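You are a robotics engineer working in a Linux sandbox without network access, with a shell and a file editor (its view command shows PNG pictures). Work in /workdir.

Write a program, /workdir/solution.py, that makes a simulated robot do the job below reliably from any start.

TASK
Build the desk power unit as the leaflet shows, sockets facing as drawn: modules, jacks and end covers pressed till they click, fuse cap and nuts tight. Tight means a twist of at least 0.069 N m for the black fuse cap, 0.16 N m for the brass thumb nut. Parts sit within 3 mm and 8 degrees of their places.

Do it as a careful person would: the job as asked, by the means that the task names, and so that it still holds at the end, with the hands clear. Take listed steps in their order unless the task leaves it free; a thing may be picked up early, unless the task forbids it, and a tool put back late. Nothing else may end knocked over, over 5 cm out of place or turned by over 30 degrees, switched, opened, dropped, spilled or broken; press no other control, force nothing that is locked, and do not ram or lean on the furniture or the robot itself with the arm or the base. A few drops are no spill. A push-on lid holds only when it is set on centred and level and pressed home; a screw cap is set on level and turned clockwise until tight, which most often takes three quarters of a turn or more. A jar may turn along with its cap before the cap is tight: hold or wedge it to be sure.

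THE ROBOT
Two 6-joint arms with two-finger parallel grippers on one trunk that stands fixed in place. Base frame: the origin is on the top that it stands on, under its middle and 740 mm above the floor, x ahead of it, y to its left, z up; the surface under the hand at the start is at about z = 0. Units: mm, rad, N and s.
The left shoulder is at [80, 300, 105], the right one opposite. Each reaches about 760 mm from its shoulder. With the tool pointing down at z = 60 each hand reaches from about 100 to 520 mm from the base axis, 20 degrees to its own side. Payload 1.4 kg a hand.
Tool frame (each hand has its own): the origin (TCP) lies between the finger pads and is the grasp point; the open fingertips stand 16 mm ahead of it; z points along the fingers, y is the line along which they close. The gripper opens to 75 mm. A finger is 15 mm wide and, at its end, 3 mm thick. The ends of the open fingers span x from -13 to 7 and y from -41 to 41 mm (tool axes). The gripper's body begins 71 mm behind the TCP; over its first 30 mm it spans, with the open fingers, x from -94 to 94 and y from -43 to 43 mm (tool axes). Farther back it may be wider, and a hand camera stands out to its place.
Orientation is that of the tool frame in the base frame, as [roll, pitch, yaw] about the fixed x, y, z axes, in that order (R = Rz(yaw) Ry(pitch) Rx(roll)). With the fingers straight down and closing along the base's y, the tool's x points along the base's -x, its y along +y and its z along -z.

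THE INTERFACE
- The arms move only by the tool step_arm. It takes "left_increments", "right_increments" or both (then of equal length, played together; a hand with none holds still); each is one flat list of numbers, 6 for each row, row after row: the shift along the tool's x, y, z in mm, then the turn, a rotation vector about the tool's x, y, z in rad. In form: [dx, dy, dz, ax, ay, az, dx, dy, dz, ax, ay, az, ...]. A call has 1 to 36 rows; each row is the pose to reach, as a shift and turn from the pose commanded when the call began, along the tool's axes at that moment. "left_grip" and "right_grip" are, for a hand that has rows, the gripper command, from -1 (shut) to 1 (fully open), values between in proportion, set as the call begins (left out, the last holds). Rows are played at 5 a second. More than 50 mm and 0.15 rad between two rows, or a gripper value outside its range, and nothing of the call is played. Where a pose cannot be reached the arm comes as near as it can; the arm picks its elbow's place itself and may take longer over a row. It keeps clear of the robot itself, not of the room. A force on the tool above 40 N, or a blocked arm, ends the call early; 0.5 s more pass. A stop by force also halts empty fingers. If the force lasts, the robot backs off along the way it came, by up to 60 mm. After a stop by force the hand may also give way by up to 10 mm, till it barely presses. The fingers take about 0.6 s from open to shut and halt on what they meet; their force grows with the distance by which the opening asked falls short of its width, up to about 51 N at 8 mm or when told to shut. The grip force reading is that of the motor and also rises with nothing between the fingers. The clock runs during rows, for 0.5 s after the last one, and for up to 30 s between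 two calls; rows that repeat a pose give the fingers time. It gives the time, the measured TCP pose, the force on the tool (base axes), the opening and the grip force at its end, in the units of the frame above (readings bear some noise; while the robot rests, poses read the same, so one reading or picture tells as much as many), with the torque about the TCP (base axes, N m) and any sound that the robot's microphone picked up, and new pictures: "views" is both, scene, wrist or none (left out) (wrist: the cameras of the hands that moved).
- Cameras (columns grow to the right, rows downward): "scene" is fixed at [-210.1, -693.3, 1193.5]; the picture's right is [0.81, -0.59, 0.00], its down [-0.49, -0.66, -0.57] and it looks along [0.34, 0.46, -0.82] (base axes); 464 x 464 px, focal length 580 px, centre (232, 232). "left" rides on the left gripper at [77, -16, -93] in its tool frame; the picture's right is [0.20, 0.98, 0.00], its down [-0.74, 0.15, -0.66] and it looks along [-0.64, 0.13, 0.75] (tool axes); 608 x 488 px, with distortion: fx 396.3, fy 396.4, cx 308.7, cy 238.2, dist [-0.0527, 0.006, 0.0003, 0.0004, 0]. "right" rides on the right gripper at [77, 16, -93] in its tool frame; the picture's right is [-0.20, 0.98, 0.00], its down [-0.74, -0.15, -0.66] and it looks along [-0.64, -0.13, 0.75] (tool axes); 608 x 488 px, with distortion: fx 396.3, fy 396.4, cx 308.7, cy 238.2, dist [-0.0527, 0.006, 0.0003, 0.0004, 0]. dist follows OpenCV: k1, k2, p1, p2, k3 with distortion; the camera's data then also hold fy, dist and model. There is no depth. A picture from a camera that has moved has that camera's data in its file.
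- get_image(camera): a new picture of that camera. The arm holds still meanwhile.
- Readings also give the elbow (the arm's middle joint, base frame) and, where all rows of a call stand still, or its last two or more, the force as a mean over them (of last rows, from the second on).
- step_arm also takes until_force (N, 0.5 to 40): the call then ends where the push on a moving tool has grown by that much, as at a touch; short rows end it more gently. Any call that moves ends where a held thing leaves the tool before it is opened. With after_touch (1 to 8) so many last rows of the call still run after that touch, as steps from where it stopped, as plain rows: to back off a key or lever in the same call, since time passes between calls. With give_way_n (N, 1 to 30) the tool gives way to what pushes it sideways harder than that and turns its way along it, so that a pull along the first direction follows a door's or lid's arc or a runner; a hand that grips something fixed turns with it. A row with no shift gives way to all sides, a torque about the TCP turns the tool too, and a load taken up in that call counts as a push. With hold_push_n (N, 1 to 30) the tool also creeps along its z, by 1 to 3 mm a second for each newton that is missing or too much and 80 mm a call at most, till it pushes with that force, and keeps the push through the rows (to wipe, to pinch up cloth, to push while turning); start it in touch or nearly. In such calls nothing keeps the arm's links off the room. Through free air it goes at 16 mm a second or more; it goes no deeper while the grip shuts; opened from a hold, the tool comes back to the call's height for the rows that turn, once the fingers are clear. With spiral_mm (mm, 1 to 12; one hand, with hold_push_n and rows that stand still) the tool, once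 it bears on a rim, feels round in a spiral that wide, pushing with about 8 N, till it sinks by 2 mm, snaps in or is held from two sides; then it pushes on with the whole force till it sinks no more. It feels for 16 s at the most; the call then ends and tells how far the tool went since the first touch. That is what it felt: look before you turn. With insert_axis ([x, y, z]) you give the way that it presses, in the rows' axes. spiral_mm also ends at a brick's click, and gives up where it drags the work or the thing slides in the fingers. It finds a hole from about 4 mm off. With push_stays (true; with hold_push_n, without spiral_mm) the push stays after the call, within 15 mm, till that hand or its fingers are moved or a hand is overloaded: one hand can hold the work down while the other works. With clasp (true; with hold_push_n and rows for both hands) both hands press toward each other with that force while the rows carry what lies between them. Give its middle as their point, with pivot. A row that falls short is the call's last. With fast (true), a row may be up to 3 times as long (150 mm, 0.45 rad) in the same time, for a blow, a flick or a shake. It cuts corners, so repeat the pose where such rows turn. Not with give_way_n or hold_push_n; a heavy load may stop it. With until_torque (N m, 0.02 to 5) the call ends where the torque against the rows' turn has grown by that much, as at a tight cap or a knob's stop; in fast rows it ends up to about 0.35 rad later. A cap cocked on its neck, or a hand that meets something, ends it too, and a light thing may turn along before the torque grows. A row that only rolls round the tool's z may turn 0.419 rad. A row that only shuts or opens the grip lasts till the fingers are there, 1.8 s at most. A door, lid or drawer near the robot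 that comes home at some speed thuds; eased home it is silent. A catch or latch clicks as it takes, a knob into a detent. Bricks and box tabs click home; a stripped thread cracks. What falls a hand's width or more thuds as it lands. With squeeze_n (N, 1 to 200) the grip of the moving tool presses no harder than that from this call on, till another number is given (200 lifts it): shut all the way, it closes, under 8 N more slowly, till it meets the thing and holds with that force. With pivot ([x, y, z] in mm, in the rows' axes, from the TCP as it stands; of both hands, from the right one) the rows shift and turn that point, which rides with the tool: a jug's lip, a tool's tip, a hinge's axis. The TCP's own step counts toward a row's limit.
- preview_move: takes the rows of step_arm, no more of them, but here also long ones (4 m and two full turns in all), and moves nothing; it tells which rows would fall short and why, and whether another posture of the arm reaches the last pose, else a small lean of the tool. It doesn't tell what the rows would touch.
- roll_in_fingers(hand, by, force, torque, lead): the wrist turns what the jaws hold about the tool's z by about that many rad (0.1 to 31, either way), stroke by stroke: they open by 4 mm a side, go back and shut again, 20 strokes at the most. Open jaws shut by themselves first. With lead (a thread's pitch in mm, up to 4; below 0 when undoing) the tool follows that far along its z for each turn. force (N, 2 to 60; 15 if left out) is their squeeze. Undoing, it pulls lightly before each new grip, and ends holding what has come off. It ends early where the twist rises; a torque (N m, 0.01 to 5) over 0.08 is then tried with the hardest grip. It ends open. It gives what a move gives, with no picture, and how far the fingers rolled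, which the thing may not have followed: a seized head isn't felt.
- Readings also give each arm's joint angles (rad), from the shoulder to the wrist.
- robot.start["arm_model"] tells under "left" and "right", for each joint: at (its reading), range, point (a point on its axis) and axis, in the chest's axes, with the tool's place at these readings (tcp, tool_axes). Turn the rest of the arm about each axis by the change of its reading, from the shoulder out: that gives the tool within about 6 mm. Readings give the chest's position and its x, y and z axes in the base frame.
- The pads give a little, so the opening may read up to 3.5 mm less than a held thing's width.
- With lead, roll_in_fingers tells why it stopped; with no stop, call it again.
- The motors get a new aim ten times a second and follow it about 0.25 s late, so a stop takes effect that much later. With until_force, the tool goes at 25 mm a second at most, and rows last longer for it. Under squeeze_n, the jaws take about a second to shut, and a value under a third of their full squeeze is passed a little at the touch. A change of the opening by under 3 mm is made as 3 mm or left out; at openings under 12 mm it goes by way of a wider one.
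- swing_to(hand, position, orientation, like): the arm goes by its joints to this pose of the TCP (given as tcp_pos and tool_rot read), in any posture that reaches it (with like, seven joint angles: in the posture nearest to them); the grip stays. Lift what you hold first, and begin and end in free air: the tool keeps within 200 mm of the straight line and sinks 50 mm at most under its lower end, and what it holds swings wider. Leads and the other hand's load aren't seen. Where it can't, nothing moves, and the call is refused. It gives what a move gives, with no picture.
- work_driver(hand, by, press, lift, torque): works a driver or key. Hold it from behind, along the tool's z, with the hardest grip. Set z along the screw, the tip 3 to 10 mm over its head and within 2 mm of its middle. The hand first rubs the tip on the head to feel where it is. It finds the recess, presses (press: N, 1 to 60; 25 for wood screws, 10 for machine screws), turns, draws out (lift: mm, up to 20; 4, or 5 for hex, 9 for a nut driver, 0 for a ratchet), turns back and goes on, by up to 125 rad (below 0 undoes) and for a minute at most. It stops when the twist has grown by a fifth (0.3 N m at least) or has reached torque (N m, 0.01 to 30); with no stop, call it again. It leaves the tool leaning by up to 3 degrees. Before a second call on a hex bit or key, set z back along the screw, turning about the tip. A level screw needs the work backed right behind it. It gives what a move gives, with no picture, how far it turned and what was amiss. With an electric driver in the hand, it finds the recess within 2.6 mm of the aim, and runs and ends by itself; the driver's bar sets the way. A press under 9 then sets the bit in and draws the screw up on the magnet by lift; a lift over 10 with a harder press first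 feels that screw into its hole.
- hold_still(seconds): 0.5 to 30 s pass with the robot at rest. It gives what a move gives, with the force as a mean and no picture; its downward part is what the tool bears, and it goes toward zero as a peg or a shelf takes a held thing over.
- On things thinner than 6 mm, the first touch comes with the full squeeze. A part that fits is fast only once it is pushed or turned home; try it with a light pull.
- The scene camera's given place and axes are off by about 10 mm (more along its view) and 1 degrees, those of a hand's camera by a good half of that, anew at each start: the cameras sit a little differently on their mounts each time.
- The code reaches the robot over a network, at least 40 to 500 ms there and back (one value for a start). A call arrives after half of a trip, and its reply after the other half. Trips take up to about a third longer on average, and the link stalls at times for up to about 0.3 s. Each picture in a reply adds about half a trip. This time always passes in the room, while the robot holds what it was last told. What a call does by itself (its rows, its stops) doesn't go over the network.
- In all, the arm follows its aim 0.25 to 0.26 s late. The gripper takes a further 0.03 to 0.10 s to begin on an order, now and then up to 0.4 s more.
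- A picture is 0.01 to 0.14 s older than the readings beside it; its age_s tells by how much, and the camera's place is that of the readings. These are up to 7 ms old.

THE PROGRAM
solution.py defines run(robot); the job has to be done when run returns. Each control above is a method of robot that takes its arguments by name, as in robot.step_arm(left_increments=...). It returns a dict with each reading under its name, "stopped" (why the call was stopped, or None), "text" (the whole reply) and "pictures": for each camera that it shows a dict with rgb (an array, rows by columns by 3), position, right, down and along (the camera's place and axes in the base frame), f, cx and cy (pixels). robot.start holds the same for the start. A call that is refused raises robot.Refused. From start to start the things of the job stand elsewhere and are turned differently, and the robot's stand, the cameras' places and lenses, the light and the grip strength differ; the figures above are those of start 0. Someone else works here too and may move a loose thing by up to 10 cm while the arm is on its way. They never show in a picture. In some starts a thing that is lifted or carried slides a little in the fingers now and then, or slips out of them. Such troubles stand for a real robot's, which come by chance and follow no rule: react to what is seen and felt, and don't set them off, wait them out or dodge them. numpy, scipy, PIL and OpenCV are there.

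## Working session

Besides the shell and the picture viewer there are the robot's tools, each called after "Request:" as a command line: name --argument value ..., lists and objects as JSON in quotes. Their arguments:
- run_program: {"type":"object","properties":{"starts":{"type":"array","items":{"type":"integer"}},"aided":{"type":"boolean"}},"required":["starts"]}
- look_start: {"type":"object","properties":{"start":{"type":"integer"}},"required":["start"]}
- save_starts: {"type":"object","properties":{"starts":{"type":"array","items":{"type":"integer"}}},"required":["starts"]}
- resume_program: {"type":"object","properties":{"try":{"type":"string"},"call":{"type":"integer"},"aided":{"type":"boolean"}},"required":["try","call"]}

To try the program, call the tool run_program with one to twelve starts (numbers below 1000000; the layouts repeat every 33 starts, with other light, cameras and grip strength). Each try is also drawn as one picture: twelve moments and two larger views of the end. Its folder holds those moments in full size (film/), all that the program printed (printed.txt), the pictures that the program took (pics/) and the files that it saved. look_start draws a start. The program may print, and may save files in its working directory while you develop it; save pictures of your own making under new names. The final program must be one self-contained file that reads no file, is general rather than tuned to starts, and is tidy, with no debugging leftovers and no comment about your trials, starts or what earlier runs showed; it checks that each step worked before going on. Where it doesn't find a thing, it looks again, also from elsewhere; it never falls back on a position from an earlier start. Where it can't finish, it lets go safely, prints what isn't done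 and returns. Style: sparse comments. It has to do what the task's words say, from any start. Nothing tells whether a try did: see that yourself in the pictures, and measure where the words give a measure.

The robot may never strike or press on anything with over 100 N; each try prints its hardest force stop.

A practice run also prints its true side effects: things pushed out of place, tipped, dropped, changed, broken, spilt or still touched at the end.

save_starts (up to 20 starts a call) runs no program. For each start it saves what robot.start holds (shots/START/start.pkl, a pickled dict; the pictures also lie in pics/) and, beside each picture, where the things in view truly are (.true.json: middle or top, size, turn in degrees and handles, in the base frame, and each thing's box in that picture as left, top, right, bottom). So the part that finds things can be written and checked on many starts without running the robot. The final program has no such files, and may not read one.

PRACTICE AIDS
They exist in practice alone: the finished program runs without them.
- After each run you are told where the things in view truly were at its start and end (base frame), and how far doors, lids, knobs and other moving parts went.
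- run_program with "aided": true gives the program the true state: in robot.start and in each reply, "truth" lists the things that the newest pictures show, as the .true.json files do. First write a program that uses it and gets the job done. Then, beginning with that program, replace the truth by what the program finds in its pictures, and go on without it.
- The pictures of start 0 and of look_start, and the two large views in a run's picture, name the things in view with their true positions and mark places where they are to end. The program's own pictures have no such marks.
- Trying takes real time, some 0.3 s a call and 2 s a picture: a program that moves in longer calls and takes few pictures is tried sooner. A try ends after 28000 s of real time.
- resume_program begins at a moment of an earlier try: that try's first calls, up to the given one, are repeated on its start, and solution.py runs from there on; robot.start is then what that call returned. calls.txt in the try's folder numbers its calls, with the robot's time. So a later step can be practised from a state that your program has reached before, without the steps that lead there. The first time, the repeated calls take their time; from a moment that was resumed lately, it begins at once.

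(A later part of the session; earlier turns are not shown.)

```bash
cd /workdir && cut -c1-230 runs/010_start5/trace.txt
```

```text
views 22 []
== checkpoint 28  t=126.0 cpu=25 mem=167
 take fuse module at [254. 328.  23.] up 1.0 left tilt 0 w 21 cost 0.0 via []
  30 look l slack [ 2.9  -0.21 -0.27  0.01  0.03  0.06]
  30 inspect fuse module True [-0.    0.01  0.    0.    0.    0.  ] fuse module 1.12
  31 glide [251.2 326.   40.3] miss [-0.9 -0.8  2. ] [ 0.2 -0.  -0.2] F [-0.7, -0.6, 1.1]
  32 glide [251.5 327.8  38.6] miss [-0.5  1.   0.3] [0.1 0.1 0.3] F [-0.6, -1.3, -0.4]
  33 wait (5, 0) {'squeeze_n': 30} moved [ 0.2  0.  -0.3] gap 21.1 27.8 F [-0.1, -0.1, -0.2]
  34 glide [252.3 326.7  83.1] miss [ 0.6 -1.2 -0.2] [ 0.1  0.  -0.1] F [-0.1, -0.5, -1.9]
  34 load gap -0.2 sup 0.88 moved [-0.25  0.41 -0.25 -0.04  0.05 -0.12]
  35 load gap -0.2 sup 0.88 moved [ 0.    0.06  0.03 -0.1   0.15 -0.14]
  35 look l slack [ 1.23 -0.61 -0.37 -0.22  0.1  -0.22]
  36 glide [281.  143.8  69.9] miss [-1.6  0.6  1.1] [ 0.  -0.1  0.3] F [1.0, -0.5, 0.0]
  36 load gap -0.2 sup 0.90 moved [-0.    0.01  0.    0.04  0.02  0.02]
  36 look l slack [ 1.58 -0.59 -0.16 -0.3   0.2  -0.52]
  37 glide [282.8 144.2  68.5] miss [ 0.2  0.9 -0.3] [0.1 0.2 0.3] F [-1.5, 1.0, 0.3]
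  37 load gap -0.2 sup 0.90 moved [ 0.    0.   -0.   -0.01 -0.03 -0.  ]
  37 look l slack [ 1.98 -1.07 -0.22 -0.29  0.02 -0.26]
  38 glide [282.  142.5  61.4] miss [-0.5 -0.7  0.7] [ 0.1  0.1 -0.4] F [-2.7, 2.0, -0.9]
  38 load gap -0.2 sup 0.91 moved [ 0.4  -0.12 -0.29  0.15  0.48 -0.12]
  38 look l slack [ 1.03 -0.17 -0.31 -0.25  0.07 -0.48]
  39 glide [282.1 143.   48.7] miss [-0.7 -0.4  3.9] [-0.2  0.2 -0.3] F [2.8, 0.1, 12.5]
  39 load gap -0.2 sup 0.91 moved [-0.1   0.21  0.1  -0.47 -0.06 -0.16]
  39 look l slack [ 0.71  0.14 -0.79 -0.32 -0.06 -0.63]
  40 wait (2, np.float64(33.3)) {} moved [0.  0.4 0.3] gap 32.9 0.1 F [0.9, -0.7, 1.4]
  41 glide [282.7 142.6  72.8] miss [ 0.2 -1.  -6.6] [-0.1 -0.6 -0. ] F [1.0, 0.3, -1.0]
  41 HEIGHT fuse module 5.4 sup 0.94 [-0.2 -0.5  5.4] slack [ 1.04 -0.35 -0.26 -0.38  0.17 -0.59]
  43 glide [283.  143.4  71. ] miss [ 0.1 -0.2  1.8] [-0.   0.1 -0. ] F [0.5, 0.0, 1.1]
   [44] heard: snap
  44 wait (14,) {'hold_push_n': 28} moved [ -1.4   2.8 -12.3] gap 32.9 0.0 F [1.5, -4.9, 27.5]
  45 glide [285.4 140.6  79.4] miss [ 2.4 -3.1 -9.8] [-0.2  0.2 -0.4] F [1.5, -1.2, -1.4]
  45 HEIGHT fuse module -0.1 sup 0.96 [ 0.1 -0.1 -0.1] slack [-0.04 -0.7   0.03 -0.06  0.14  0.04]
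== checkpoint 45 fuse module t=170.6 cpu=29 mem=167
 take white socket at [382. 272.  20.] up 1.0 left tilt 0 w 45 cost 0.0 via []
  46 look l slack [ 0.15 -1.05 -0.74 -0.19  0.16 -0.07]
  46 inspect white socket True [ 0.01 -0.    0.    0.    0.   -0.01] white socket 1.34
  47 glide [380.2 270.1  38. ] miss [-1.3  1.3 -0.4] [-0.  -0.1  0.1] F [0.6, -0.8, 1.1]
  48 glide [381.4 269.5  37.1] miss [-0.1  0.7 -1.3] [0.1 0.  0. ] F [-2.2, 1.0, 0.2]
  49 glide [382.5 269.1  37.5] miss [ 1.   0.2 -0.9] [-0.  -0.1 -0.4] F [-3.0, 0.4, -0.3]
  50 glide [382.2 268.4  38.9] miss [ 0.7 -0.4  0.5] [-0.2  0.   0. ] F [-2.9, 0.3, -0.7]
  51 wait (5, 0) {'squeeze_n': 30} moved [-0.5 -0.1 -0.2] gap 44.4 29.8 F [0.4, 0.0, -0.7]
  52 glide [383.1 268.8  83.7] miss [1.4 0.5 0.1] [ 0.  -0.   0.1] F [-0.9, -0.5, -1.6]
  52 load gap -0.6 sup 0.88 moved [-0.07  0.4  -0.39 -0.43  0.55  0.  ]
  53 load gap -0.6 sup 0.87 moved [ 0.08 -0.04 -0.17  0.07 -0.21  0.11]
  53 look l slack [-0.16 -0.83  0.19 -0.09  0.02 -0.04]
  54 glide [281.2 111.7  66.9] miss [-1.5  2.2 -1.9] [0.2 0.2 0.1] F [-3.1, 3.6, -1.7]
  54 load gap -0.6 sup 0.90 moved [-0.01 -0.09 -0.53 -0.   -1.36 -0.16]
  54 look l slack [-0.63 -1.33  0.08 -0.33 -0.14  0.01]
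  55 glide [282.  109.   67.5] miss [-0.8 -0.  -0.7] [-0.7 -0.  -0.1] F [-0.8, 1.8, -0.8]
  55 load gap -0.6 sup 0.91 moved [ 0.03 -0.12  0.06  0.45  0.1   0.29]
  55 look l slack [ 0.05 -0.05  0.38 -0.12 -0.   -0.23]
  56 glide [283.1 108.7  61.4] miss [ 0.3 -0.3  1.1] [ 0.1  0.1 -0.3] F [1.3, 0.1, 0.0]
  56 load gap -0.6 sup 0.88 moved [ 0.05  0.08  0.4  -0.1   0.97 -0.03]
  56 look l slack [ 0.05 -0.46  0.14 -0.03 -0.06 -0.2 ]
  57 glide [283.2 109.5  48.7] miss [0.5 0.2 3.7] [ 0.5 -0.2  0. ] F [2.7, -3.3, 10.7]
  57 load gap -0.6 sup 0.88 moved [-0.03  0.05  0.03 -0.11 -0.08 -0.09]
  57 look l slack [-0.77 -1.11 -0.33 -0.13  0.09  0.01]
  58 wait (2, np.float64(57.0)) {} moved [-0.2 -0.2  0.2] gap 57.4 0.0 F [0.2, -0.4, 0.3]
  59 glide [282.8 109.6  74.5] miss [ 0.4  1.1 -4.9] [ 0.1 -0.   0.1] F [-0.5, 1.1, -1.1]
  59 HEIGHT white socket 5.2 sup 0.93 [ 0.3 -0.3  5.2] slack [-0.48 -0.73  0.23 -0.16  0.    0.02]
  60 wait (2, 33) {} moved [-0.4  0.6  0.4] gap 33.3 0.1 F [0.0, 0.1, -0.8]
  61 glide [282.4 109.6  70.6] miss [-0.5 -0.3  1.6] [0.1 0.2 0.1] F [-0.2, -0.9, 1.1]
   [62] heard: snap
  62 wait (14,) {'hold_push_n': 28} moved [ -1.8   2.6 -12.6] gap 33.3 0.1 F [1.2, -4.1, 28.9]
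  63 glide [285.6 108.6  77.6] miss [  2.6  -1.3 -11.4] [-0.1 -0.2  0.1] F [0.0, -1.3, -1.4]
  63 HEIGHT white socket -1.0 sup 0.96 [ 0.6 -0.4 -1. ] slack [-0.75 -1.01  0.19 -0.07  0.11  0.06]
== checkpoint 63 white socket t=210.4 cpu=33 mem=167
 take data module at [ 172. -107.   20.] up 1.0 right tilt 0 w 45 cost 0.0 via []
  65 look r slack [ 0.69 -0.4   0.01  0.2   0.13 -0.  ]
  65 inspect data module True [0. 0. 0. 0. 0. 0.] data module 1.0
  66 glide [ 172.  -105.7   37.5] miss [ 0.2  1.4 -0.9] [0.1 0.1 0.4] F [0.7, 0.2, 2.4]
  67 glide [ 172.9 -106.2   38.5] miss [1.  0.9 0.2] [ 0.1 -0.  -0.2] F [-0.4, 0.3, -0.6]
  68 glide [ 171.4 -107.5   37.9] miss [-0.4 -0.4 -0.5] [-0.   0.  -0.1] F [-0.2, 2.2, -0.6]
  69 wait (5, 0) {'squeeze_n': 30} moved [-0.1 -0.5  0.2] gap 44.4 29.7 F [0.3, -1.5, 0.4]
  70 glide [ 172.  -107.3   82.2] miss [ 0.7  0.6 -0.9] [-0. -0.  0.] F [0.0, 0.0, -1.9]
  70 load gap -0.6 sup 0.95 moved [-0.58 -0.57 -0.06  0.21 -0.23 -0.18]
  71 load gap -0.6 sup 0.91 moved [-0.06 -0.11  0.15  0.17  0.09  0.07]
  71 look r slack [-0.36  0.04 -0.63  0.44  0.23 -0.09]
  72 glide [ 281.8 -116.7   68.3] miss [-0.6 -0.4 -0.6] [-0.1 -0.3 -0.1] F [1.7, 1.9, -0.5]
  72 load gap -0.6 sup 0.92 moved [ 0.37  0.13 -0.28 -0.11  0.37  0.03]
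  72 look r slack [-0.36 -0.12 -0.16  0.31  0.09 -0.13]
  73 glide [ 282.4 -116.2   60.8] miss [-0.1 -0.2  0.2] [-0.1  0.2  0.3] F [0.4, 0.1, 0.2]
  73 load gap -0.6 sup 0.93 moved [-0.34 -0.18  0.3   0.28 -0.31 -0.03]
  73 look r slack [-0.47 -0.39 -0.1   0.42  0.09 -0.11]
  74 glide [ 282.7 -116.2   49.1] miss [0.3 0.1 3.8] [-0.1 -0.3 -0.1] F [-0.1, 1.9, 11.5]
  74 load gap -0.6 sup 0.92 moved [-0.02 -0.   -0.02  0.02 -0.06  0.01]
  74 look r slack [-0.3  -0.38 -1.58  0.55  0.06 -0.17]
  75 wait (2, np.float64(57.0)) {} moved [-0.1 -0.1 -3.3] gap 57.4 0.1 F [0.7, 0.4, 1.4]
  76 glide [ 283.  -116.2   74.9] miss [ 0.5  0.3 -2.4] [-0.  -0.1  0. ] F [-0.5, 1.3, -0.2]
  76 HEIGHT data module 4.8 sup 0.97 [0.2 0.4 4.8] slack [-0.03 -0.72 -0.04  0.43 -0.02 -0.08]
  77 wait (2, 33) {} moved [-1.1  0.1  0.4] gap 32.2 0.0 F [-0.1, 0.5, 0.0]
  78 glide [ 282.9 -115.1   69.9] miss [-0.1 -0.   1.2] [0.2 0.2 0.1] F [0.1, 0.0, 1.0]
   [79] heard: snap
  79 wait (14,) {'hold_push_n': 28} moved [ -1.5  -2.5 -10.9] gap 32.2 0.1 F [1.4, 4.1, 28.0]
  80 glide [ 284.  -114.    77.4] miss [  1.    1.1 -11.3] [ 0.1 -0.3  0.1] F [-1.4, -1.3, -1.2]
  80 HEIGHT data module -0.0 sup 0.96 [ 0.3  0.4 -0. ] slack [ 0.1  -0.82 -0.33  0.42  0.19  0.  ]
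== checkpoint 80 data module t=252.7 cpu=38 mem=167
 take blue jack at [ 231. -308.    7.] up 0.0 right tilt 0 w 17 cost 2.7 via [[400.0, -476.0], [160.0, -140.0]]
  81 look r slack [ 0.34 -0.12  0.77 -0.39 -0.07 -0.13]
  81 inspect blue jack True [ 0. -0.  0. -0.  0.  0.] blue jack 1.13
  82 glide [ 232.4 -306.4   17. ] miss [ 1.5  1.  -2.1] [0.  0.1 0.1] F [-0.1, -0.3, 5.2]
  83 glide [ 231.2 -308.2   17.7] miss [ 0.3 -0.7 -1.4] [ 0.  -0.  -0.2] F [1.5, -0.5, -1.3]
  84 glide [ 230.1 -306.9   19.7] miss [-0.8  0.6  0.6] [-0. -0.  0.] F [0.1, -0.7, -2.0]
  85 wait (5, 0) {'squeeze_n': 30} moved [0.  0.1 0.8] gap 15.9 30.1 F [-0.1, 0.5, -0.7]
  86 glide [ 230.4 -306.9   64.4] miss [ 0.3 -0.2 -1. ] [ 0.  -0.1 -0.1] F [0.1, -0.7, -1.0]
  86 load gap -0.8 sup 0.85 moved [ 0.69 -0.43 -1.19  0.9  -1.81 -0.48]
 put [ 400. -476.    7.] up 0.0 tilt 2
  87 load gap -0.8 sup 0.86 moved [-0.15 -0.11  0.2   0.5  -0.44  0.16]
  87 look r slack [0. 0. 0. 0. 0. 0.]
  88 glide [ 399.6 -460.2   20.7] miss [-0.6 -0.6  0.9] [-0.1 -0.2  0.2] F [4.1, -1.6, 5.4]
  89 glide [ 400.4 -459.2   20.5] miss [0.2 0.4 1. ] [-0.  -0.2  0.3] F [1.9, -1.1, 6.0]
  90 wait (2, np.float64(28.7)) {} moved [-0.7  0.6 -2.1] gap 28.9 0.1 F [0.1, 0.0, 1.6]
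  91 glide [ 400.1 -459.3   60.8] miss [ 0.3 -0.7 -2.5] [-0.1 -0.1 -0.1] F [0.1, 0.7, -0.9]
 take blue jack at [ 400. -460.    7.] up 0.0 right tilt -45 w 17 cost 1.4 via [[160.0, -140.0]]
  92 look r slack [ 0.94  0.73 -1.48  0.01  0.61  0.02]
  92 inspect blue jack True [ 0.   -0.   -0.   -0.01  0.    0.  ] blue jack 0.83
  93 glide [ 398.9 -448.4   18.8] miss [-1.1 -1.1 -0.3] [ 0.2 -0.3 -0.2] F [0.1, 0.4, 0.9]
  94 glide [ 398.9 -447.5   18.7] miss [-1.  -0.2 -0.5] [-0.1 -0.2  0.3] F [0.8, -0.2, 1.8]
  95 wait (5, 0) {'squeeze_n': 30} moved [ 0.  -0.5 -1.6] gap 15.9 28.7 F [0.0, -0.3, 0.1]
  96 glide [ 400.  -448.3   61.4] miss [ 1.1 -0.2 -0.8] [-0.1 -0.1  0.1] F [0.8, -1.0, -1.5]
  96 load gap -0.8 sup 0.84 moved [-1.69 -0.7  -0.29 -0.36 -2.83 -0.29]
 put [140. -60.   0.] up 1.0 tilt 48
trying again: the right hand fell short
   [98] stopped in row 5 (right hand): the force on the tool passed its limit at 50 N (the readings are from after the stop); the commanded pose is now the measured one
Traceback (most recent call last):
  File "solution.py", line 1638, in fetch
    self.put(arm, place)
    ~~~~~~~~^^^^^^^^^^^^
  File "solution.py", line 1825, in g
    r = f(self, *a, **k)
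  File "solution.py", line 1615, in put
    self.travel(arm, arm.raised(place @ inv(arm.hold), 25), views='wrist')
    ~~~~~~~~~~~^^^^^^^^^^^^^^^^^^^^^^^^^^^^^^^^^^^^^^^^^^^^^^^^^^^^^^^^^^^
  File "solution.py", line 1234, in travel
    raise Failed(f'the {arm.side} hand fell short')
<run_path>.Failed: the right hand fell short

During handling of the above exception, another exception occurred:

Traceback (most recent call last):
  File "solution.py", line 1886, in run
    arm, body = b.set_in(step)
                ~~~~~~~~^^^^^^
  File "solution.py", line 1677, in set_in
    arm, goal = self.fetch(kind, shift(z=half) @ self.seat(step) @ kind.twins[::1 + kind.round], step.lean)
                ~~~~~~~~~~^^^^^^^^^^^^^^^^^^^^^^^^^^^^^^^^^^^^^^^^^^^^^^^^^^^^^^^^^^^^^^^^^^^^^^^^^^^^^^^^^
  File "solution.py", line 1642, in fetch
    self.recover(arm)
    ~~~~~~~~~~~~^^^^^
  File "solution.py", line 1648, in recover
    self.glide(arm, shift(z=2 - self.lowest(arm, arm.joints[None])[0]) @ arm.tool)
    ~~~~~~~~~~^^^^^^^^^^^^^^^^^^^^^^^^^^^^^^^^^^^^^^^^^^^^^^^^^^^^^^^^^^^^^^^^^^^^
  File "solution.py", line 1825, in g
    r = f(self, *a, **k)
  File "solution.py", line 1514, in glide
    self.play(arm, rows + rows[-1:], **options)
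    ~~~~~~~~~^^^^^^^^^^^^^^^^^^^^^^^^^^^^^^^^^^
  File "solution.py", line 1195, in play
    raise Failed(f'the {arm.side} arm was stopped: {reply["stopped"]}')
<run_path>.Failed: the right arm was stopped: stopped in row 5 (right hand): the force on the tool passed its limit at 50 N (the readings are from after the stop); the commanded pose is now the measured one
```

```bash
cd /workdir; ls; ls src runs; wc -l src/*; git log --oneline | head -20; cat mk
```

```text
mk
pics
runs
shots
solution.py
src
start0
tmp
runs:
002_start1
004_start0
005_start0
006_start11
007_start0
007_start11
007_start17
008_start0
008_start1
008_start11
008_start13
008_start16
008_start20
008_start24
008_start28
008_start6
008_start7
008_start8
008_start9
009_start0
009_start1
009_start11
009_start14
009_start16
009_start18
009_start19
009_start2
009_start3
009_start4
009_start5
009_start7
010_start0
010_start11
010_start5

src:
10_geom.py
20_shapes.py
25_parts.py
30_vision.py
35_colour.py
40_arm.py
50_calib.py
55_find.py
60_world.py
65_moves.py
70_route.py
75_hands.py
80_job.py
dev.py
x1.py
x2.py
x3.py
x4.py
xbase.py
xbase2.py
   141 src/10_geom.py
    82 src/20_shapes.py
    92 src/25_parts.py
   249 src/30_vision.py
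   123 src/35_colour.py
   173 src/40_arm.py
    61 src/50_calib.py
   124 src/55_find.py
   132 src/60_world.py
   159 src/65_moves.py
   157 src/70_route.py
   159 src/75_hands.py
    78 src/80_job.py
   144 src/dev.py
    45 src/x1.py
    14 src/x2.py
    10 src/x3.py
    15 src/x4.py
    84 src/xbase.py
    28 src/xbase2.py
  2070 total
#!/bin/bash
cd /workdir; if [ -z "$1" ]; then cat src/[0-9]*.py > solution.py; else cat src/[0-9]*.py src/dev.py src/$1.py > solution.py; fi; python -m py_compile solution.py; rm -rf __pycache__bash: git: command not found
```

```bash
cd /workdir; cat src/10_geom.py src/20_shapes.py src/25_parts.py
```

```text
"""Builds the desk power unit with two arms and their hand cameras.

The hands survey the top, and every part is found by fitting its edges to the pictures. A part is set down and
taken again until it hangs upright from a hand that reaches its place, and is then guided in by sight.
"""
import itertools
import re

import cv2
import numpy as np
from scipy import ndimage
from scipy.spatial import ConvexHull
from scipy.spatial.distance import cdist
from scipy.spatial.transform import Rotation

DEG = np.pi / 180
UP = np.array([0., 0, 1])
DOWN = np.diag([-1., 1, -1])


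class Failed(Exception):
    """A step did not work out."""


# ---------------------------------------------------------------- geometry

def rot(vector):
    return cv2.Rodrigues(np.array(vector, float))[0]


def rotvec(R):
    return Rotation.from_matrix(R).as_rotvec()


def pose(R=None, p=(0, 0, 0)):
    M = np.eye(4)
    if R is not None:
        M[:3, :3] = R
    M[:3, 3] = p
    return M


def shift(x=0., y=0., z=0.):
    return pose(p=(x, y, z))


def turn(x=0., y=0., z=0.):
    return pose(rot((x, y, z)))


def inv(M):
    return pose(M[:3, :3].T, -M[:3, :3].T @ M[:3, 3])


def apply(M, points):
    return np.asarray(points, float) @ M[:3, :3].T + M[:3, 3]


def from_twist(t):
    return pose(rot(t[3:]), t[:3])


def to_twist(M):
    return np.r_[M[:3, 3], rotvec(M[:3, :3])]


def adjoint(M):
    A = np.zeros((6, 6))
    A[:3, :3] = A[3:, 3:] = M[:3, :3]
    A[:3, 3:] = np.cross(M[:3, 3], M[:3, :3].T).T
    return A


def norm(v):
    return np.linalg.norm(v, axis=-1)


def unit(v):
    return v / np.maximum(norm(v), 1e-9)[..., None]


def between(A, B, share):
    return pose(A[:3, :3] @ rot(rotvec(A[:3, :3].T @ B[:3, :3]) * share), A[:3, 3] + (B[:3, 3] - A[:3, 3]) * share)


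def disc(radius):
    return cv2.getStructuringElement(cv2.MORPH_ELLIPSE, (2 * radius + 1, 2 * radius + 1))


def grid(*axes):
    return np.stack(np.meshgrid(*axes, indexing='ij'), -1).astype(float)


# ---------------------------------------------------------------- kinematics

BASES = {'left': np.array([60., 300, 105]), 'right': np.array([60., -300, 105])}
SHOULDER, UPPER_ARM, FOREARM, WRIST, BEND = 20., 264., 252.24, 74., 0.2402
WRIST_TO_TCP = np.array([44., 0, 166.3])
LIMITS = np.array([[-2.58, -1.536, 0.44, -1.536, -1.536, -2.059], [2.58, 2.059, 3.054, 1.536, 1.536, 2.059]])


def links(side, q):
    """Frames of the six joints, then of the tool."""
    steps = (shift(*BASES[side]) @ turn(z=q[0]), shift(SHOULDER) @ turn(y=q[1]),
             shift(z=UPPER_ARM) @ turn(y=q[2] - BEND), shift(z=FOREARM) @ turn(y=q[3] + BEND - np.pi),
             shift(z=-WRIST) @ turn(x=q[4]), turn(z=q[5]), pose(DOWN, DOWN @ WRIST_TO_TCP))
    return list(itertools.accumulate(steps, np.matmul))


def forward(side, q):
    """Tool poses for one or many sets of joint angles."""
    q = np.asarray(q, float)
    a = q.reshape(-1, 6).T
    fore, pitch = a[1] + a[2] - BEND, a[1] + a[2] + a[3] - np.pi
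    r = SHOULDER + UPPER_ARM * np.sin(a[1]) + FOREARM * np.sin(fore) - WRIST * np.sin(pitch)
    z = UPPER_ARM * np.cos(a[1]) + FOREARM * np.cos(fore) - WRIST * np.cos(pitch)
    R = Rotation.from_euler('ZYX', np.c_[a[0], pitch, a[4]]) * Rotation.from_rotvec(np.outer(a[5], UP))
    M = np.tile(np.eye(4), (len(r), 1, 1))
    M[:, :3, :3] = R.as_matrix() @ DOWN
    M[:, :3, 3] = BASES[side] + np.c_[r * np.cos(a[0]), r * np.sin(a[0]), z] + M[:, :3, :3] @ WRIST_TO_TCP
    return M.reshape(q.shape[:-1] + (4, 4))


def inverse(side, M):
    """Joint angles for one or many tool poses, and how far inside their limits they lie."""
    R = M[..., :3, :3]
    w = M[..., :3, 3] - R @ WRIST_TO_TCP - BASES[side]
    R = R @ DOWN
    yaw = np.arctan2(w[..., 1], w[..., 0])
    c, s = np.cos(yaw)[..., None], np.sin(yaw)[..., None]
    out, across = c * R[..., 0, :] + s * R[..., 1, :], c * R[..., 1, :] - s * R[..., 0, :]
    pitch = np.arctan2(out[..., 2], R[..., 2, 2])
    r = norm(w[..., :2]) - SHOULDER + WRIST * np.sin(pitch)
    z = w[..., 2] + WRIST * np.cos(pitch)
    elbow = np.arccos(np.clip((r * r + z * z - UPPER_ARM ** 2 - FOREARM ** 2) / (2 * UPPER_ARM * FOREARM), -1, 1))
    lift = np.arctan2(r, z) - np.arctan2(FOREARM * np.sin(elbow), UPPER_ARM + FOREARM * np.cos(elbow))
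    q = np.stack([yaw, lift, elbow + BEND, pitch + np.pi - lift - elbow - BEND,
                  -np.arcsin(np.clip(across[..., 2], -1, 1)), np.arctan2(across[..., 0], across[..., 1])], -1)
    return q, np.minimum(q - LIMITS[0], LIMITS[1] - q).min(-1)


# ---------------------------------------------------------------- shapes

COLOURS = dict(top=(105, 130, 115), finger=(52, 52, 52), black=(38, 38, 38), hole=(18, 18, 18), slate=(58, 59, 62),
               white=(195, 195, 188), grey=(105, 107, 110), metal=(135, 136, 138), red=(165, 35, 30),
               yellow=(195, 165, 25), blue=(35, 70, 160), green=(35, 130, 50), orange=(200, 110, 30),
               purple=(110, 50, 145), brass=(140, 110, 20), wood=(165, 120, 70))
PAINTS = list(COLOURS)
PALETTE = np.array(list(COLOURS.values()), float)


def square(hx, hy, z, x=0., y=0.):
    return np.array([[x - hx, y - hy, z], [x + hx, y - hy, z], [x + hx, y + hy, z], [x - hx, y + hy, z]], float)


def circle(r, z, x=0., y=0., n=12):
    a = np.arange(n) * 2 * np.pi / n
    r = r * (1 + (np.pi / n) ** 2 / 3)
    return np.c_[x + r * np.cos(a), y + r * np.sin(a), np.full(n, float(z))]


def box(colour, hx, hy, z0, z1, x=0., y=0., chamfer=0.):
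    foot = [square(hx - chamfer, hy - chamfer, z0, x, y)] if chamfer else []
    return colour, foot + [square(hx, hy, z0 + chamfer, x, y), square(hx, hy, z1, x, y)]


def turned(colour, profile, x=0.):
    return colour, [circle(r, z, x) for r, z in profile]


def facing(polygon):
    return unit(np.cross(polygon, np.roll(polygon, -1, 0)).sum(0))


class Shape:
    """Convex solids, each a stack of rings, with flat marks for holes and labels."""

    def __init__(self, solids, marks=()):
        self.solids = [np.vstack(rings) for _, rings in solids]
        self.marks = [(PAINTS.index(colour), ring, facing(ring)) for colour, ring in marks]
        faces, paints, edges, self.starts = [], [], [], []
        for colour, rings in solids:
            first, n, last = len(faces), len(rings[0]), len(rings) - 1
            self.starts.append(first)
            faces += [rings[0][::-1], rings[-1]]
            for k, i in itertools.product(range(last + 1), range(n)):
                j, side = (i + 1) % n, first + 2 + k * n
                edges.append((rings[k][i], rings[k][j], side - n + i if k else first,
                              side + i if k < last else first + 1, False))
                if k < last:
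                    faces.append(np.array([rings[k][i], rings[k][j], rings[k + 1][j], rings[k + 1][i]]))
                    edges.append((rings[k][j], rings[k + 1][j], side + i, side + j, n > 4))
            paints += [PAINTS.index(colour)] * (len(faces) - first)
        self.normals = np.array([facing(f) for f in faces])
        self.offsets = np.array([n @ f.mean(0) for n, f in zip(self.normals, faces)])
        self.paints = np.array(paints)
        self.owner = np.searchsorted(self.starts, np.arange(len(faces)), 'right') - 1
        for _, ring, normal in self.marks:
            host = int(np.argmax(self.normals @ normal))
            edges += [(a, b, host, host, False) for a, b in zip(ring, np.roll(ring, -1, 0))]
        self.a, self.b, self.face_a, self.face_b, self.smooth = (np.array(column) for column in zip(*edges))
        self.points = np.vstack(self.solids)
        self.low, self.high = self.points.min(0), self.points.max(0)
        self.centre = (self.low + self.high) / 2
        self.radius = norm(self.points - self.centre).max()

    def cast(self, eye, rays):
        """Distance, face normal and paint where each ray first meets the shape."""
        slope = rays @ self.normals.T
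        t = (self.offsets - self.normals @ eye) / np.where(np.abs(slope) < 1e-9, 1e-9, slope)
        enter = np.where(slope < 0, t, -1e9)
        near = np.maximum.reduceat(enter, self.starts, 1)
        near[(near > np.minimum.reduceat(np.where(slope < 0, 1e9, t), self.starts, 1)) | (near < 0)] = np.inf
        solid, distance = near.argmin(1), near.min(1)
        face = np.where(self.owner == solid[:, None], enter, -2e9).argmax(1)
        paint, hit = self.paints[face], eye + rays * np.minimum(distance, 1e6)[:, None]
        for colour, ring, normal in self.marks:
            inward = np.cross(normal, np.roll(ring, -1, 0) - ring)
            inside = (hit @ inward.T > (ring * inward).sum(1)).all(1)
            paint[inside & (np.abs((hit - ring[0]) @ normal) < 0.01)] = colour
        return distance, self.normals[face], paint


# ---------------------------------------------------------------- parts

def spins(n):
    return np.array([turn(z=2 * np.pi * k / n) for k in range(n)])


class Kind:
    """A sort of thing, drawn upright about the middle of its foot: x along the housing, y away from the robot.

    `grip` is the height above which the pads may hold it, `axes` are the lines along which they may close and
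    `turns` tells how often it looks the same in one turn about z.
    """

    def __init__(self, name, solids, marks=(), count=1, grip=0., axes=(), turns=2):
        self.name, self.shape, self.count = name, Shape(solids, marks), count
        self.grip, self.axes, self.round = grip, axes, turns == ROUND
        self.twins = spins(turns)
        sides = [(1, 0, 0), (0, 1, 0), (-1, 0, 0), (0, -1, 0)][:max(4 // turns, 1)]
        self.rests = [shift(*-self.shape.centre * (1, 1, 0))] + [self.rest(down) for down in sides + [(0, 0, 1)] if axes]

    def rest(self, down):
        """The pose, centred over the origin, in which it lies on the face that looks this way."""
        centre, faces = self.shape.centre, ConvexHull(self.shape.points).equations
        normal = faces[np.argmin(faces[:, :3] @ down / (faces @ np.r_[centre, 1])), :3] * (np.abs(down) + UP > 0)
        R = Rotation.align_vectors([-UP], [unit(normal)])[0].as_matrix()
        return pose(R, np.r_[-(R @ centre)[:2], -(self.shape.points @ R[2]).min()])


def module(name, colour, half, solids=(), marks=(), foot=None, axes=(0, 1, 2), **more):
    solids = [box(foot or colour, half - 1.33, 20.3, 0, 22.2, chamfer=1.8), box(colour, half, 22.5, 22.2, TOP), *solids]
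    return Kind(name, solids, marks, grip=22., axes=axes, **more)


ROUND, TOP, BOTH = 24, 39.85, (-1, 1)
WALLS = -180 + 22.5 * np.array([0, 1, 2, 4, 6, 8, 10, 11, 15, 16])
FLOOR, RIM, PLATE, STUD_X, STUD_TOP, TONGUE_X, TONGUE_TOP = 6., 27.7, 2.9, 197.5, 53.2, 221.3, 24.1
PORTS = dict(zip(('blue', 'green', 'orange', 'purple'), 21.1 * (np.arange(4) - 1.5)))
PINS = [('hole', circle(3.7, TOP, 0, 11.2))] + [('hole', circle(2.65, TOP, s * 9.55, -7.95)) for s in BOTH]

SWITCH = module('switch module', 'black', 10.65, [box('red', 5.9, 13, TOP, 43.2)], axes=(0, 1))
HOLDER = module('fuse module', 'yellow', 10.65, [turned('black', [(6.9, TOP), (6.9, 46)])], [('hole', circle(3.6, 46))],
                axes=(0, 1))
WHITE = module('white socket', 'white', 21.9, marks=PINS, foot='grey', count=3, turns=1)
RED = module('red socket', 'red', 21.9, marks=PINS, turns=1)
CHARGER = module('charger module', 'grey', 10.65, marks=[('hole', square(6.5, 2.7, TOP, 0, s * 9.1)) for s in BOTH])
DATA = module('data module', 'black', 44.6, axes=(1, 2), turns=1,
              marks=[mark for colour, x in PORTS.items()
                     for mark in (('hole', square(7.75, 8.8, TOP, x)), (colour, square(7.6, 4.6, TOP, x, 15.6)))])
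NUMBER = module('number module', 'blue', 10.65)
JACKS = [Kind(colour + ' jack', [box(colour, 7.3, 8.35, 0, 31.1, chamfer=1.65)], [('hole', square(6.1, 4.5, 31.1))],
              axes=(0, 1, 2)) for colour in PORTS]
FUSE = Kind('fuse', [turned('metal', [(3.1, 0), (3.1, 5.5)]), turned('white', [(2.95, 5.5), (2.95, 26.2)]),
                     turned('metal', [(3.1, 26.2), (3.1, 31.7)])], axes=(1,), turns=ROUND)
CAP = Kind('fuse cap', [turned('black', [(10.2, 0), (10.2, 18.1), (8.8, 19.5)])], axes=(1,), turns=ROUND)
NUT = Kind('thumb nut', [turned('brass', [(7, 0), (7, 3.8)]), turned('brass', [(12.2, 3.8), (12.2, 13.9)])],
           [('hole', circle(3.25, 13.9))], count=2, grip=4., axes=(1,), turns=ROUND)
COVER = Kind('end cover', [box('black', 8.7, 28.9, 0, 38.9)], [('hole', square(4, 17.7, 0)[::-1])], count=2,
             axes=(0, 1, 2))
FRAME = Kind('fascia frame', [solid for s in BOTH for solid in (box('slate', 16.2, 29, 0, 16.7, s * 196.8),
                                                               box('slate', 180.6, 2.8, 0, 16.7, 0, s * 26.2))],
             [('hole', circle(3.7, 16.7, s * STUD_X)) for s in BOTH], axes=(1,))
BLOCK = Kind('wooden block', [box('wood', 20, 20, 0, 15.4)], turns=4)
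HOUSING = Kind('housing', [box('metal', 230.2, 28.9, 0, PLATE), box('metal', 178.5, 21, PLATE, FLOOR)]
               + [box('metal', 1.5, 21, FLOOR, RIM, x) for x in WALLS[1:-1]]
               + [solid for s in BOTH for solid in (
                   box('metal', 213, 3.95, PLATE, RIM, 0, s * 24.95), box('metal', 17.25, 21, PLATE, RIM, s * 195.75),
                   turned('metal', [(2.8, RIM), (2.8, STUD_TOP - 1.5), (1.6, STUD_TOP)], s * STUD_X),
                   ('metal', [square(3.6 - c, 17.3 - c, z, s * TONGUE_X)
                              for c, z in ((0, PLATE), (0, TONGUE_TOP - 2.3), (1.6, TONGUE_TOP))]))])
MODULES = [SWITCH, HOLDER, WHITE, WHITE, WHITE, RED, CHARGER, DATA, NUMBER]
LOOSE = list(dict.fromkeys(MODULES)) + JACKS + [CAP, NUT, COVER, BLOCK]


def finger(s):
    rings = []
    for z, outer in (-62, 22), (-46, 19.8), (-13, 6.5), (13.6, 2.05):
        front, back, inner = np.array([6.5, -4.3, -1.05]) + np.array([1.1, -67.8, 3.9]) * (16 - z) / 78
        rings.append(square((front - back) / 2, (outer - inner) / 2, z, (front + back) / 2, s * (outer + inner) / 2))
    rings[3][[0, 3], 2] -= 1.65
    return Kind('finger', [('finger', rings[:3]), ('finger', rings[2:])])


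FINGERS = {s: finger(s) for s in BOTH}
PALM = Shape([box('finger', 52, 70, -100, -60, x=-42)])
HAND = Shape([box('finger', 100, 62, -200, 16)])
LINKS = [Shape([box('finger', 52, 55, -105, 45, x=5)]), Shape([box('finger', 42, 52, -40, UPPER_ARM + 40)]),
         Shape([box('finger', 60, 45, -40, FOREARM + 35, x=-20)]), Shape([box('finger', 70, 45, -WRIST - 35, 35)])]
STAND = Kind('stand', [turned('finger', [(47, 0), (47, 90)]), box('finger', 30, 30, 90, 200),
                       box('finger', 120, 55, 150, 700, x=-120)]
             + [box('finger', *size, x, y) for x, y, _ in BASES.values() for size in ((37, 101, 0, 4), (38, 42, 4, 150))])
```

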